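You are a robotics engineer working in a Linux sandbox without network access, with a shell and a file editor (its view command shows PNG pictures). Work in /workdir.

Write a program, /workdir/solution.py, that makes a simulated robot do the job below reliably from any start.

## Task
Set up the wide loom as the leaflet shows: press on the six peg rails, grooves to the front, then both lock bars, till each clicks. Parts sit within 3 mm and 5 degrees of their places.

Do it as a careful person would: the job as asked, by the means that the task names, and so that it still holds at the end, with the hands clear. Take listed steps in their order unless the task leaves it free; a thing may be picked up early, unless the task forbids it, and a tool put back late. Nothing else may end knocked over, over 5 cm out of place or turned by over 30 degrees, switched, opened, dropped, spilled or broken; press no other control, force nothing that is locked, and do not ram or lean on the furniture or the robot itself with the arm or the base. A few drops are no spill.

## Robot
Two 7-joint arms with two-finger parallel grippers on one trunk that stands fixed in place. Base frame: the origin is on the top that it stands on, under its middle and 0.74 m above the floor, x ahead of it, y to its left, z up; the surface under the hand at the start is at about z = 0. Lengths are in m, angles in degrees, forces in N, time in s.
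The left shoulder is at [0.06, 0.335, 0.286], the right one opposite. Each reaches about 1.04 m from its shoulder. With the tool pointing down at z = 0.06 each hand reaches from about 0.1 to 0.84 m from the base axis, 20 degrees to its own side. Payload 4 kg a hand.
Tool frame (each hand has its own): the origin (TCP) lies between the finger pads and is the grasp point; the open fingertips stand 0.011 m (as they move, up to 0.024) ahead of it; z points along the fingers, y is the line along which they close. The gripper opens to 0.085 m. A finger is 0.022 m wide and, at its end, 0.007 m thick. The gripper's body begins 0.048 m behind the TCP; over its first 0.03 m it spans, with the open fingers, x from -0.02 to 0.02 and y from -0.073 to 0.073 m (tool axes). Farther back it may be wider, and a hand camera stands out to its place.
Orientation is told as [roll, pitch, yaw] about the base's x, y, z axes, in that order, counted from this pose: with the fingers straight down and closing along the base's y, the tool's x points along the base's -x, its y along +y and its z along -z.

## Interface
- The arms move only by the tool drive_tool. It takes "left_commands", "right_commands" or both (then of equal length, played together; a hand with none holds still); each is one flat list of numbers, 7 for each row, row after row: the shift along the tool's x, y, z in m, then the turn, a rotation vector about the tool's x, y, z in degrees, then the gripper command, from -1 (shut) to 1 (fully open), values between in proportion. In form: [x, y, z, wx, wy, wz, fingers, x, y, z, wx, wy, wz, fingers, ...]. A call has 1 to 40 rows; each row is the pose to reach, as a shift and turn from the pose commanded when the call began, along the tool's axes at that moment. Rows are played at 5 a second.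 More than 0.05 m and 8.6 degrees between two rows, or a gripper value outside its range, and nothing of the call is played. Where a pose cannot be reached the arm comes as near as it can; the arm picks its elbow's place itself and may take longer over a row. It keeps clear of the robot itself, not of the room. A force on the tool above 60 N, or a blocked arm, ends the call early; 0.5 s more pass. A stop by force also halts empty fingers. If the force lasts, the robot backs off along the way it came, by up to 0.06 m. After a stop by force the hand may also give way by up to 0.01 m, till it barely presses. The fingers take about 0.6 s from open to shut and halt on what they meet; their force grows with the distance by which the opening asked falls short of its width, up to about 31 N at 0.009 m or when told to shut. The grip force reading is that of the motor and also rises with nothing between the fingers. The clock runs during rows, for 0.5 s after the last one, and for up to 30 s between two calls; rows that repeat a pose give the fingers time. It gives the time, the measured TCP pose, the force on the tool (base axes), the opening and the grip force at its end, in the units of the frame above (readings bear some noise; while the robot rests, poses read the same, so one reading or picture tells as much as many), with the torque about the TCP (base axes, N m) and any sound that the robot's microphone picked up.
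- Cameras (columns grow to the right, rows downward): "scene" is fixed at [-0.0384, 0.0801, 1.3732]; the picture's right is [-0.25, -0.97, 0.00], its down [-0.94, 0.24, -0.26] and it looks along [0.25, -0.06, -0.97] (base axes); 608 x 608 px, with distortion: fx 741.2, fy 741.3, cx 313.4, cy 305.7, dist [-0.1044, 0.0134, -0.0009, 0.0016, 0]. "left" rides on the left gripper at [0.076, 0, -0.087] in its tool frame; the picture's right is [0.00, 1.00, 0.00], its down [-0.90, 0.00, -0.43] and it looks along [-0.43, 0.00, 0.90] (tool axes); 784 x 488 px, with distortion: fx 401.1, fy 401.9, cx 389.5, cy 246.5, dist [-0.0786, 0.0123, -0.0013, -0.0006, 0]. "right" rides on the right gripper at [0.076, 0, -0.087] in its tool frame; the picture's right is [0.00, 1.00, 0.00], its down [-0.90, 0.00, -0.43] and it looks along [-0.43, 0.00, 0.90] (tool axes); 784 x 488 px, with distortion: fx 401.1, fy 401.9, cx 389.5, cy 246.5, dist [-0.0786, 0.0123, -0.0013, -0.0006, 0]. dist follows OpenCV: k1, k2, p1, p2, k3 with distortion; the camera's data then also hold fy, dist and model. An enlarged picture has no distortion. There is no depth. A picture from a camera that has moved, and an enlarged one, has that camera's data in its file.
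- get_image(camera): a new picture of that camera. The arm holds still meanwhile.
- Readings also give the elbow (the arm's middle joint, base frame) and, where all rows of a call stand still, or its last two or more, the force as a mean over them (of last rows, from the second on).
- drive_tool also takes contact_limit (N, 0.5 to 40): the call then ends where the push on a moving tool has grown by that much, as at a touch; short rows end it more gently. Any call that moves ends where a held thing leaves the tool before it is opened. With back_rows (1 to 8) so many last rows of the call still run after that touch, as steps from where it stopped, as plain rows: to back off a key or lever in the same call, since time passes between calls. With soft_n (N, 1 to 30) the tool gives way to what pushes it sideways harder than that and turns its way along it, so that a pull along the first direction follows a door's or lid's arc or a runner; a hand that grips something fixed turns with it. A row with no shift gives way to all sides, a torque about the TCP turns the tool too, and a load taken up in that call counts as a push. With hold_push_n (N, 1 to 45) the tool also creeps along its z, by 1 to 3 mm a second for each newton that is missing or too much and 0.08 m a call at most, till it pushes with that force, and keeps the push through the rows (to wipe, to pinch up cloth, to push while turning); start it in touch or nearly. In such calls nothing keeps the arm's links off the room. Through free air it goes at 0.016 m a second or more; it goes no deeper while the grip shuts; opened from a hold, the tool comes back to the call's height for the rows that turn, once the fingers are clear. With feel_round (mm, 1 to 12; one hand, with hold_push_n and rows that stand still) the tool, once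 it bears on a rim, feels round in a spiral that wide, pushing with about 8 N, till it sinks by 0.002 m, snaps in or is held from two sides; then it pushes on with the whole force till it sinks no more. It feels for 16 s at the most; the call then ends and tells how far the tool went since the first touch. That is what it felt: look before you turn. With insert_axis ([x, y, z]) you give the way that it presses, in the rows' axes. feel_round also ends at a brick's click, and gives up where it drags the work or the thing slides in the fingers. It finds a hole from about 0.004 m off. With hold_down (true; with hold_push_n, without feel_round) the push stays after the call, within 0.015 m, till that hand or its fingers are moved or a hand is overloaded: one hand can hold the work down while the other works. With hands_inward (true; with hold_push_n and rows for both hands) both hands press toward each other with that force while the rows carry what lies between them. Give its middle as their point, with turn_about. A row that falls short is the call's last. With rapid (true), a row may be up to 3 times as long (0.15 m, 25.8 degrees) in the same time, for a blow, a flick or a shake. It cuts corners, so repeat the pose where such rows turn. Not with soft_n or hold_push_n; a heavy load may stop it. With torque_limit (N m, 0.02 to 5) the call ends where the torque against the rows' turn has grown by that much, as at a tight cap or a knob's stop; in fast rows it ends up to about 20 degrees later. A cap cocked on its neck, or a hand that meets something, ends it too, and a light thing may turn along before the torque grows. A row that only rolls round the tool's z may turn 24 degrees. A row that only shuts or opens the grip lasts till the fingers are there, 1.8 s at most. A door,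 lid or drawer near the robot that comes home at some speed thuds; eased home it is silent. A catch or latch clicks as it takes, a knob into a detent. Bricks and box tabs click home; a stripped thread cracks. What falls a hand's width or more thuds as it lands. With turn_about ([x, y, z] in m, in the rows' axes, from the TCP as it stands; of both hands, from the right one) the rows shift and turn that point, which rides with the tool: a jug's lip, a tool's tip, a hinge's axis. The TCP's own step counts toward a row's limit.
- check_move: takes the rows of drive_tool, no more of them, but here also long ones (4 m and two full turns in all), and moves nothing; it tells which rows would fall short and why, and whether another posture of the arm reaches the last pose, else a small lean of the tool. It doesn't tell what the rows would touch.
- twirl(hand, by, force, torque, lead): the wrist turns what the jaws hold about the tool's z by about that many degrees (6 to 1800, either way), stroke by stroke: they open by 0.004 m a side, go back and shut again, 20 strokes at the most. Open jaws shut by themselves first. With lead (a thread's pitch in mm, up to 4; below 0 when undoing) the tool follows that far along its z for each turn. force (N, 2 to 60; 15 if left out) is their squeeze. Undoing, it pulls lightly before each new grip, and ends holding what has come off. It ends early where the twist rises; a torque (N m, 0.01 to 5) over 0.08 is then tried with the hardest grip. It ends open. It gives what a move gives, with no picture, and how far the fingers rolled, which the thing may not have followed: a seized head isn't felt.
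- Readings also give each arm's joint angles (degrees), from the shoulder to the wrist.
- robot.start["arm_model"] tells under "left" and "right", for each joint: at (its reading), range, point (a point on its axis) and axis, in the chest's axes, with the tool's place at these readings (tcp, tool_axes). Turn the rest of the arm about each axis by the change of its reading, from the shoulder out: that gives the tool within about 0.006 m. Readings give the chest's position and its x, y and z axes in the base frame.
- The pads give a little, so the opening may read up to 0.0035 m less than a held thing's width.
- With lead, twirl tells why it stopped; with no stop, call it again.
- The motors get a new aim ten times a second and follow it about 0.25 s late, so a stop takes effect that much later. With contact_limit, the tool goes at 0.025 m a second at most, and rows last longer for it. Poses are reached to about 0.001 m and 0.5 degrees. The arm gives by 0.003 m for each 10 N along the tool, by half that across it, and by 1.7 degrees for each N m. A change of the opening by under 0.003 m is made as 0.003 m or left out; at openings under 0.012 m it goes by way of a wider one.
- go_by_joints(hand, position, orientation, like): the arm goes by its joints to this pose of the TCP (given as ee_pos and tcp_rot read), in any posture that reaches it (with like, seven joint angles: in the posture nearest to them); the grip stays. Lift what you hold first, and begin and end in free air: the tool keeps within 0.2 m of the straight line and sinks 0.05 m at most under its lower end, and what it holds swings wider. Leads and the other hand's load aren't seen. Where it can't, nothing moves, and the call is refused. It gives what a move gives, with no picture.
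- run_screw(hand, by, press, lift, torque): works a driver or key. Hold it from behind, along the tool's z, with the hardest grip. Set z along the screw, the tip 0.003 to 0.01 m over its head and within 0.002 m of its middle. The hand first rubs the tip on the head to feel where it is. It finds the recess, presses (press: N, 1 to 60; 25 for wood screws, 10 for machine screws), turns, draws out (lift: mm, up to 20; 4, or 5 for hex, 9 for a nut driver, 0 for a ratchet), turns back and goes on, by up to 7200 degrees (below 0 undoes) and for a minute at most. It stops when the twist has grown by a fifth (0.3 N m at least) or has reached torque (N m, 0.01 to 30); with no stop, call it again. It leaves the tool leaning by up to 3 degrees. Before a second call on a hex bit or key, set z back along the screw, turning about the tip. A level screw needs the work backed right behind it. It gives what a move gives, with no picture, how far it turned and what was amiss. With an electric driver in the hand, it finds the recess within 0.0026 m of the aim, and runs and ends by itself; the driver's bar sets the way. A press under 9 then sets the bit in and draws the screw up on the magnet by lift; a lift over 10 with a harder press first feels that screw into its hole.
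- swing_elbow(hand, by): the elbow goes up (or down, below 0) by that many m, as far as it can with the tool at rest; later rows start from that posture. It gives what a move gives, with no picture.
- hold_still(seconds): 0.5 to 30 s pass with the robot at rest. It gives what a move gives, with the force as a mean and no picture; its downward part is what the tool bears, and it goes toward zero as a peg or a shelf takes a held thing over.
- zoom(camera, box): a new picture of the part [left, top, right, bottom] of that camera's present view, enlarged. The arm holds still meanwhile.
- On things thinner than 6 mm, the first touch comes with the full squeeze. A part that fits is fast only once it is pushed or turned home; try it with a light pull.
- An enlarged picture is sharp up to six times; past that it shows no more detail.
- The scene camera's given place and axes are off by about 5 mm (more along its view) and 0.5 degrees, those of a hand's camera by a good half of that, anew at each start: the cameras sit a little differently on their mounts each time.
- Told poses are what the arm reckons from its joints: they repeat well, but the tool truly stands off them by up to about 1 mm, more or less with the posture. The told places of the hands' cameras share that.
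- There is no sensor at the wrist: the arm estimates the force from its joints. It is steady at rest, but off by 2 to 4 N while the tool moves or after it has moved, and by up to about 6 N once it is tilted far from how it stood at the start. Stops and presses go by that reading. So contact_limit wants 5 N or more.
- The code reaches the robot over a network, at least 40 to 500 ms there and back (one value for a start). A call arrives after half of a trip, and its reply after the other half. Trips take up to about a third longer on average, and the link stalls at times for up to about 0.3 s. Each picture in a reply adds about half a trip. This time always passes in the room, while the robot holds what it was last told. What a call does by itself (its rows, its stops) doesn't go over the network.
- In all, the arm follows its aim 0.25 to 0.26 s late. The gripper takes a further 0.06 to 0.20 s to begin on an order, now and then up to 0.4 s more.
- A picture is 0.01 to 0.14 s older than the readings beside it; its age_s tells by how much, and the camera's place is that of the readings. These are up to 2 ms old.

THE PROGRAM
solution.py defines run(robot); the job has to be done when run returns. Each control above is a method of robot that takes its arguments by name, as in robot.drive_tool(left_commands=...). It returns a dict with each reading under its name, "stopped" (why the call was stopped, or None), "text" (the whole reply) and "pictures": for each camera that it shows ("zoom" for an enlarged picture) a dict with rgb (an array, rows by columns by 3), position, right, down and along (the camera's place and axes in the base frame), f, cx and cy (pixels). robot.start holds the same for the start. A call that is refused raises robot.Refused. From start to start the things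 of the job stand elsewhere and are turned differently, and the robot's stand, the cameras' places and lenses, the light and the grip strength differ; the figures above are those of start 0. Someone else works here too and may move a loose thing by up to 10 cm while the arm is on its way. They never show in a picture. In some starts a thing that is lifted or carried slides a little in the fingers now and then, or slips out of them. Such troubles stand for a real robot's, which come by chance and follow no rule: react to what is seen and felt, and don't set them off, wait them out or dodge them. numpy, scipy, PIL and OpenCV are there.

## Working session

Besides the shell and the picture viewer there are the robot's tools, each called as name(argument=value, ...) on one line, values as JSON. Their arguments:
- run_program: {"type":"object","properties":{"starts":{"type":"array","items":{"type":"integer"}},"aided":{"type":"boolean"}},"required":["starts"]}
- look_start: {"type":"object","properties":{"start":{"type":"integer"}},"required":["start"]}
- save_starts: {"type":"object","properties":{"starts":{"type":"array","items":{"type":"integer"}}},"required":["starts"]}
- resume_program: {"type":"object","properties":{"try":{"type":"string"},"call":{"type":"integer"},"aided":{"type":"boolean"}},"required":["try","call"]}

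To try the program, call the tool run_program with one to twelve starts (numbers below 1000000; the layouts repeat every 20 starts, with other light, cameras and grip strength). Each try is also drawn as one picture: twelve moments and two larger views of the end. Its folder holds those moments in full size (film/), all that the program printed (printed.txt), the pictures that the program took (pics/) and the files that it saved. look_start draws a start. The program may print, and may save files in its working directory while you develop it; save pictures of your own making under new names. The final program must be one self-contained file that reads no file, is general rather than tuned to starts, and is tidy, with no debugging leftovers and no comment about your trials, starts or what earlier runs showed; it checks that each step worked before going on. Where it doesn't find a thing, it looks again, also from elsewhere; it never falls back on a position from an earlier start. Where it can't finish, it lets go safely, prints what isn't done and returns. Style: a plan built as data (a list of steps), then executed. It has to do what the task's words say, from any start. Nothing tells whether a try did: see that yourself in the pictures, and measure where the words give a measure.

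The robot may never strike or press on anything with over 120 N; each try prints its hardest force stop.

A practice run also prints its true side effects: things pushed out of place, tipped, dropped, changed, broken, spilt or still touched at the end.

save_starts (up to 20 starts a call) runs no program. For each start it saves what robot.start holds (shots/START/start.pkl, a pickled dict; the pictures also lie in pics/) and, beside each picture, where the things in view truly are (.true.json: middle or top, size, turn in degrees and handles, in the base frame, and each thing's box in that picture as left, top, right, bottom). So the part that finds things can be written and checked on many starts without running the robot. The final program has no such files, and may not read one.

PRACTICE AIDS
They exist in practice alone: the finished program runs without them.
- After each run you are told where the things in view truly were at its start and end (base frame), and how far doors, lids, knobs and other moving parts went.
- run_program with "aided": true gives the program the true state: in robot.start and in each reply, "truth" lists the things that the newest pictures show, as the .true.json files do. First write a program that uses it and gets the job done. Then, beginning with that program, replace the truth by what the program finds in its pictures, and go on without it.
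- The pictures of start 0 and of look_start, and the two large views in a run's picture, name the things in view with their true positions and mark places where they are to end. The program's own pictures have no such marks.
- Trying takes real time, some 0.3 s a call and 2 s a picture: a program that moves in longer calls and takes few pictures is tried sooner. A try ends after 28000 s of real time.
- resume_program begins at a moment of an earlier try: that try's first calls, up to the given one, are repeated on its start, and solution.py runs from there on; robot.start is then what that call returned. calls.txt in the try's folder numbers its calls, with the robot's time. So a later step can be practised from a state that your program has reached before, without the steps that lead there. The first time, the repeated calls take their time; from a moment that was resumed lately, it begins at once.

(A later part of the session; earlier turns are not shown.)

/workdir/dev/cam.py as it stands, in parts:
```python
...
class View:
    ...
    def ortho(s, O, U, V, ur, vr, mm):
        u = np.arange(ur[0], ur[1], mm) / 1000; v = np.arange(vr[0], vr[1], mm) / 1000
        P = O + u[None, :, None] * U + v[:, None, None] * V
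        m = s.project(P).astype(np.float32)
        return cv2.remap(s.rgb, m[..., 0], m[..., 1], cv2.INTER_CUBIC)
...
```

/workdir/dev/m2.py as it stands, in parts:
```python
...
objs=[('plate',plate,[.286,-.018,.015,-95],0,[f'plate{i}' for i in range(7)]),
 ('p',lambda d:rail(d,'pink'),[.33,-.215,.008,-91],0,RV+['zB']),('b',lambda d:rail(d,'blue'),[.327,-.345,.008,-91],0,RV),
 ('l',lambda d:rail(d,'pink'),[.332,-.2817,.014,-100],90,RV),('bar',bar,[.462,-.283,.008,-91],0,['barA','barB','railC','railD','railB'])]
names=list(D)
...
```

View /workdir/v/a.png

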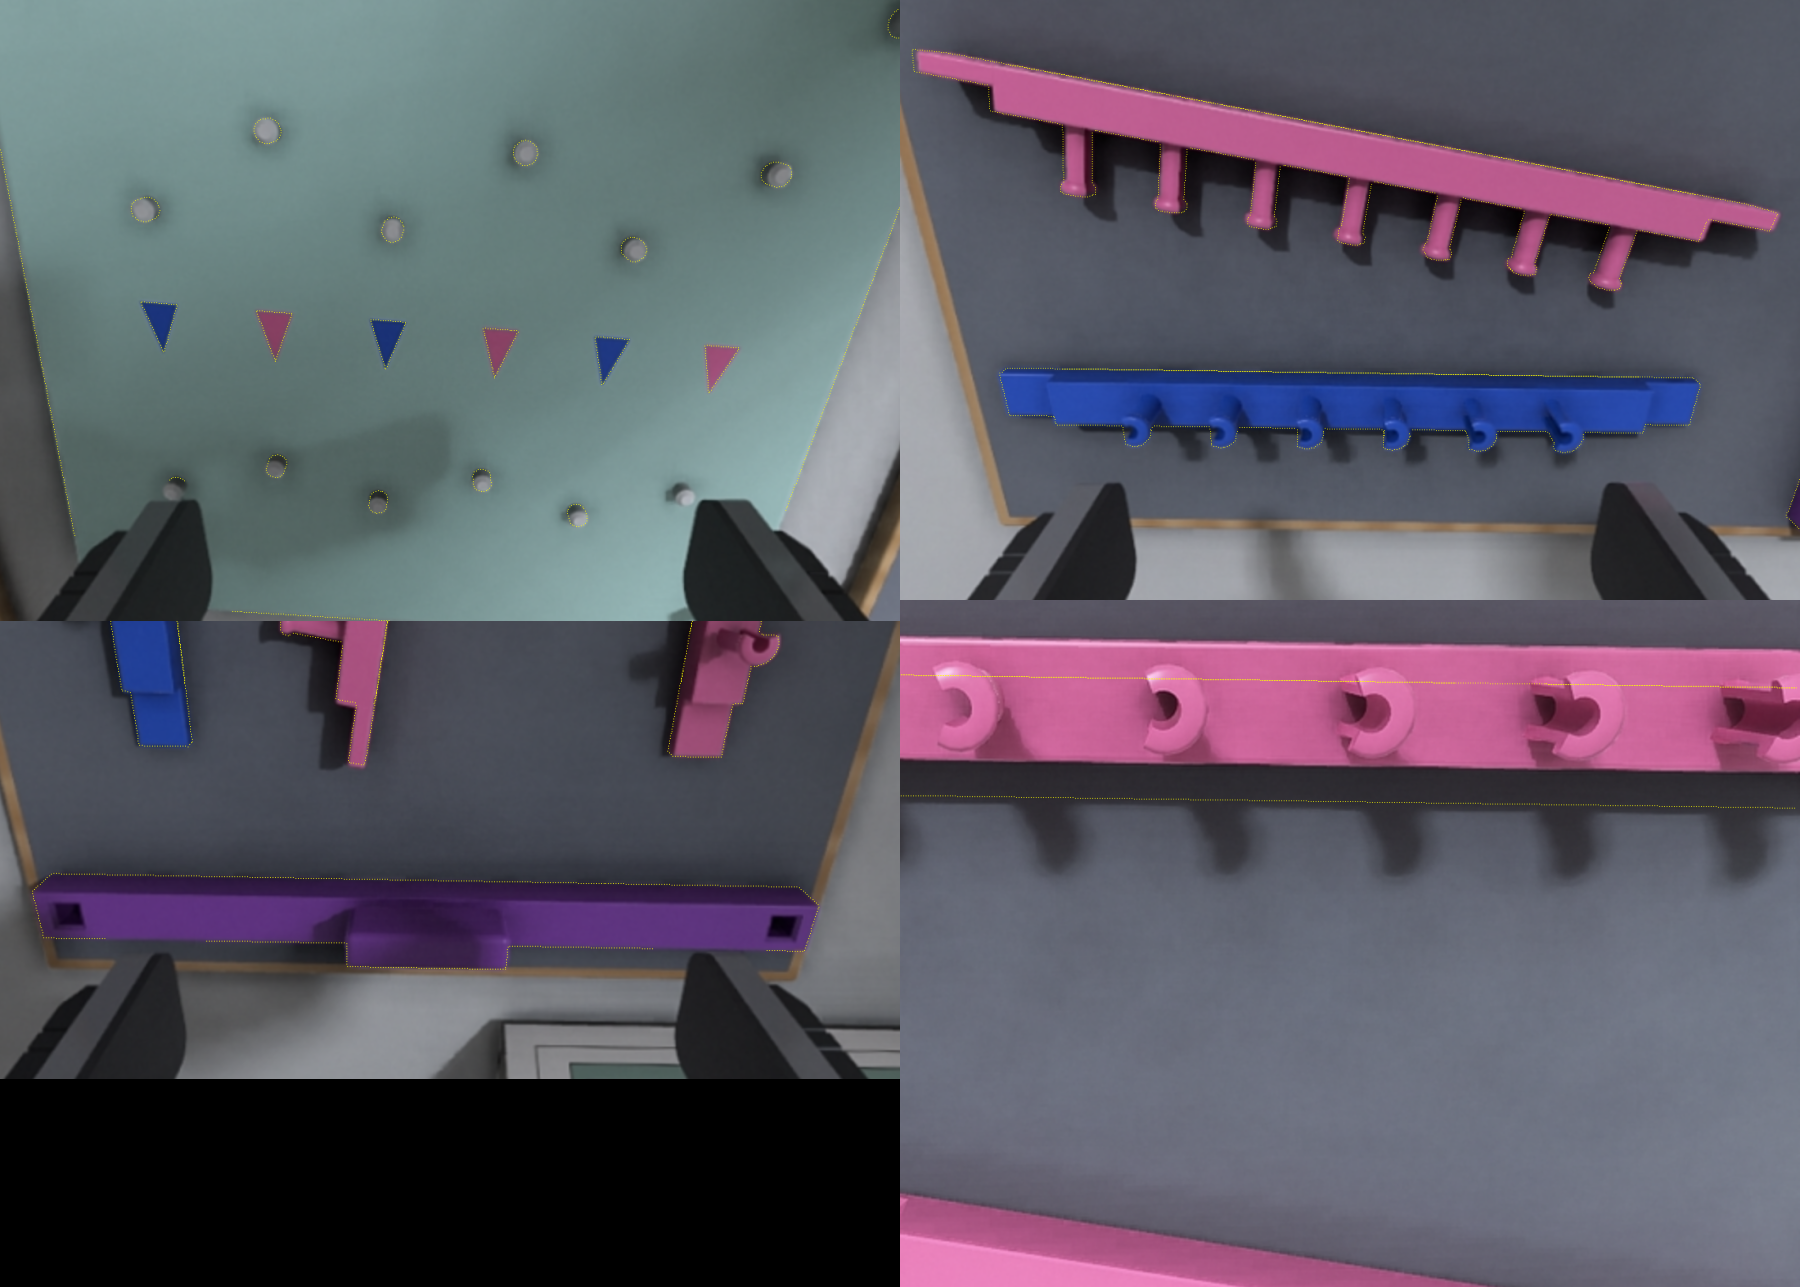

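```bash
cd /workdir; sed -i "s/RV+\['zB'\]/RV/" dev/m2.py; sed -e "s/\[.332,-.2817,.014,-100\],90/[.331,-.283,.014,80],-90/" dev/m2.py > dev/m3.py; python3 dev/m2.py | egrep -v '^plate|^ ?\[?\[ ?-?0\.' & python3 dev/m3.py | egrep -v '^plate|^ ?\[?\[ ?-?0\.' > v/o3.txt; wait; cat v/o3.txt; python3 -c "
import pickle,numpy as np,cv2
S=pickle.load(open('runs/004_start0/S.pkl','rb'))
def im(k):
    p=S[k]['pictures']; return list(p.values())[0]['rgb'][:,:,::-1]
a=cv2.resize(im('railC')[60:200,190:490],None,fx=4,fy=4,interpolation=cv2.INTER_CUBIC)
b=cv2.resize(im('zB')[400:488,100:400],None,fx=4,fy=4,interpolation=cv2.INTER_CUBIC)
cv2.imwrite('v/a.png',np.vstack([a,b]))
print({k:v for k,v in S['zB']['pictures']['zoom'].items() if k!='rgb'}, {k:v for k,v in S['railB']['pictures']['right'].items() if k!='rgb'})
"
```

```text
cam [-2.43  3.13  5.22 -0.22 -0.17  0.17]
[[ 286.35  -18.04   15.98  -94.68]
 [ 330.1  -215.82    7.99  -91.03]
 [ 327.65 -346.02    7.82  -91.08]
 [ 331.12 -282.58   14.   -100.16]
 [ 462.19 -283.39    7.72  -91.04]]
{'pitch': 30.01, 'tw': 4.73, 't0': -5.89, 't1': 8.02, 'p1': 39.94, 'p0': -50.05, 'b1': 49.95, 'b0': -30.0, 'sr': 2.65, 'sh': 5.15, 'px': 93.94, 'py': 83.03, 'pr': 3.11, 'ph': 16.72, 'hx': 108.96, 'hy': 98.75, 'hx0': 110.0, 'hy0': 99.16, 'th': 15.0, 'rw': 5.91, 'rl': 88.8, 'bl': 74.72, 'tab': 3.82, 'bh': 8.52, 'pp': 20.02, 'stem': 3.19, 'head': 3.87, 'hz': 20.93, 'top': 22.78, 'cut': 0.58, 'Bl': 102.2, 'Bw': 7.04, 'Bh': 10.31, 'Hl': 19.6, 'Hw': 4.21, 'Hh': 25.27}
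p railB 535 1.0 {'pink': 0.44}
b railB 368 0.99 {'blue': 0.54}
l railB 545 0.98 {'pink': 0.71}
bar railB 241 0.98 {'purple': 0.23}
cam [-2.49  3.09  5.2  -0.24 -0.14  0.15]
[[ 286.35  -18.03   15.97  -94.65]
 [ 330.12 -215.79    7.94  -91.  ]
 [ 327.75 -346.04    7.78  -91.07]
 [ 332.16 -282.78   13.9    79.86]
 [ 462.16 -283.29    7.94  -91.01]]
{'pitch': 30.02, 'tw': 4.73, 't0': -5.89, 't1': 8.02, 'p1': 39.94, 'p0': -50.05, 'b1': 49.96, 'b0': -30.0, 'sr': 2.65, 'sh': 5.15, 'px': 93.95, 'py': 83.05, 'pr': 3.11, 'ph': 16.71, 'hx': 108.97, 'hy': 98.77, 'hx0': 110.0, 'hy0': 99.16, 'th': 15.0, 'rw': 5.9, 'rl': 88.83, 'bl': 74.99, 'tab': 3.83, 'bh': 8.54, 'pp': 20.0, 'stem': 3.2, 'head': 3.92, 'hz': 20.68, 'top': 22.78, 'cut': 0.54, 'Bl': 102.15, 'Bw': 7.04, 'Bh': 10.31, 'Hl': 19.6, 'Hw': 4.24, 'Hh': 25.22}
p railB 537 1.0 {'pink': 0.48}
b railB 363 0.99 {'blue': 0.5}
l railB 542 0.97 {'pink': 0.36}
bar railB 241 0.98 {'purple': 0.22}
{'position': array([ 0.3308, -0.2045,  0.1615]), 'right': array([ 1.0e+00, -4.0e-04, -2.5e-03]), 'down': array([ 7.000e-04, -9.037e-01,  4.282e-01]), 'along': array([-0.0025, -0.4282, -0.9037]), 'f': 753.3, 'cx': 380.2, 'cy': 443.0, 'age_s': 0.056} {'position': array([ 0.3308, -0.2045,  0.1615]), 'right': array([ 1.0e+00, -4.0e-04, -2.5e-03]), 'down': array([ 7.000e-04, -9.037e-01,  4.282e-01]), 'along': array([-0.0025, -0.4282, -0.9037]), 'f': 401.1, 'cx': 389.5, 'cy': 246.5, 'fy': 401.9, 'dist': array([-0.0786,  0.0123, -0.0013, -0.0006,  0.    ]), 'model': 'radial', 'age_s': 0.025}
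```

View /workdir/v/a.png

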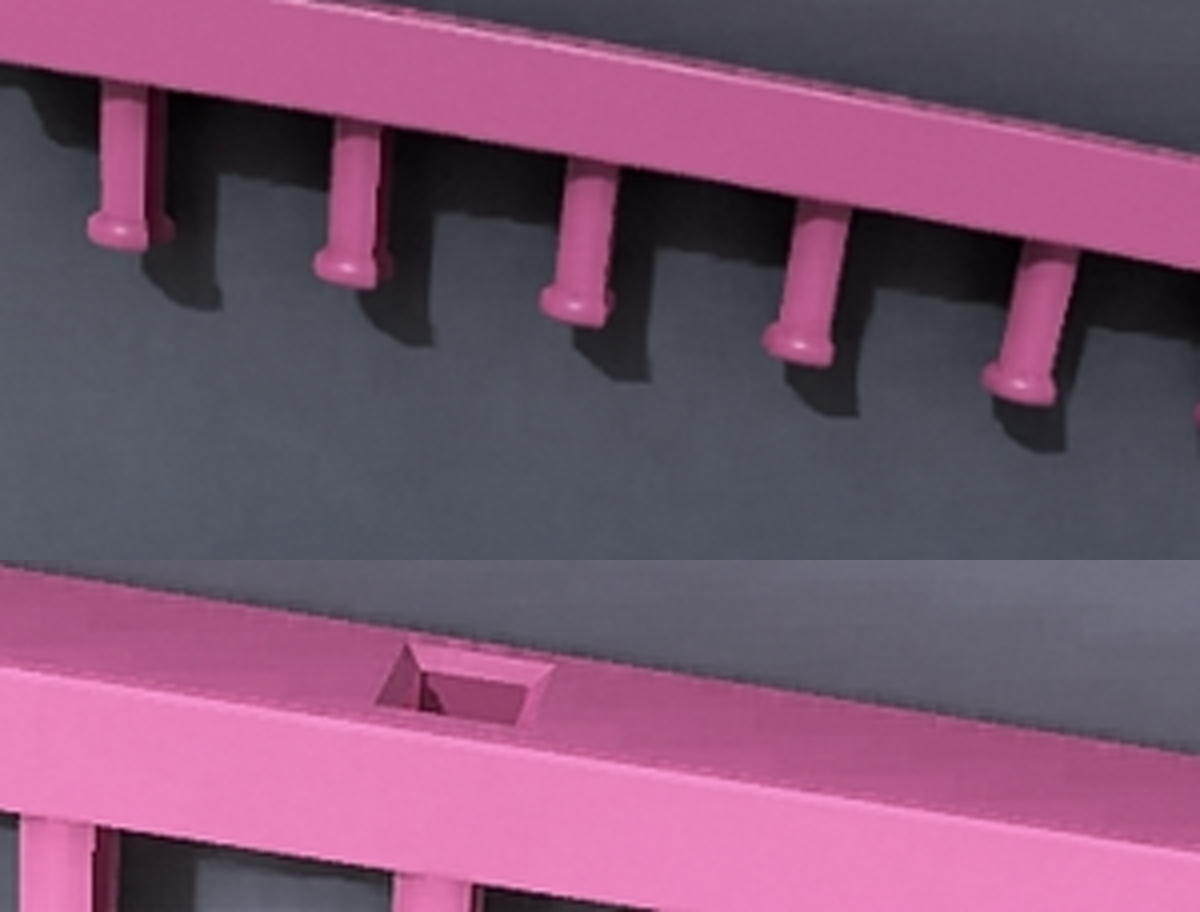

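```bash
cd /workdir; cat > dev/m4.py <<'EOF'
import sys; sys.path.insert(0,'dev')
from cam import *
ims=[]
for i in [9,13,17,3,12,4]:
    v=View(pickle.load(open(f'shots/{i}/start.pkl','rb'))['pictures']['scene'])
    im=v.ortho(np.zeros(3),np.array([0,-1.,0]),np.array([-1.,0,0]),(-900,1100),(-900,200),2.5).copy()
    for t in range(-800,1100,200):
        cv2.line(im,(int((t+900)/2.5),0),(int((t+900)/2.5),440),(255,255,0)); cv2.putText(im,str(-t),(int((t+900)/2.5)+2,12),0,.4,(255,0,0))
    for t in range(-800,200,200):
        cv2.line(im,(0,int((t+900)/2.5)),(800,int((t+900)/2.5)),(255,255,0)); cv2.putText(im,str(-t),(2,int((t+900)/2.5)-2),0,.4,(255,0,0))
    ims.append(im)
cv2.imwrite('v/a.png',np.vstack([np.hstack(ims[k:k+2]) for k in (0,2,4)])[:,:,::-1])
EOF
python3 dev/m4.py
```

```text
(no output)
```

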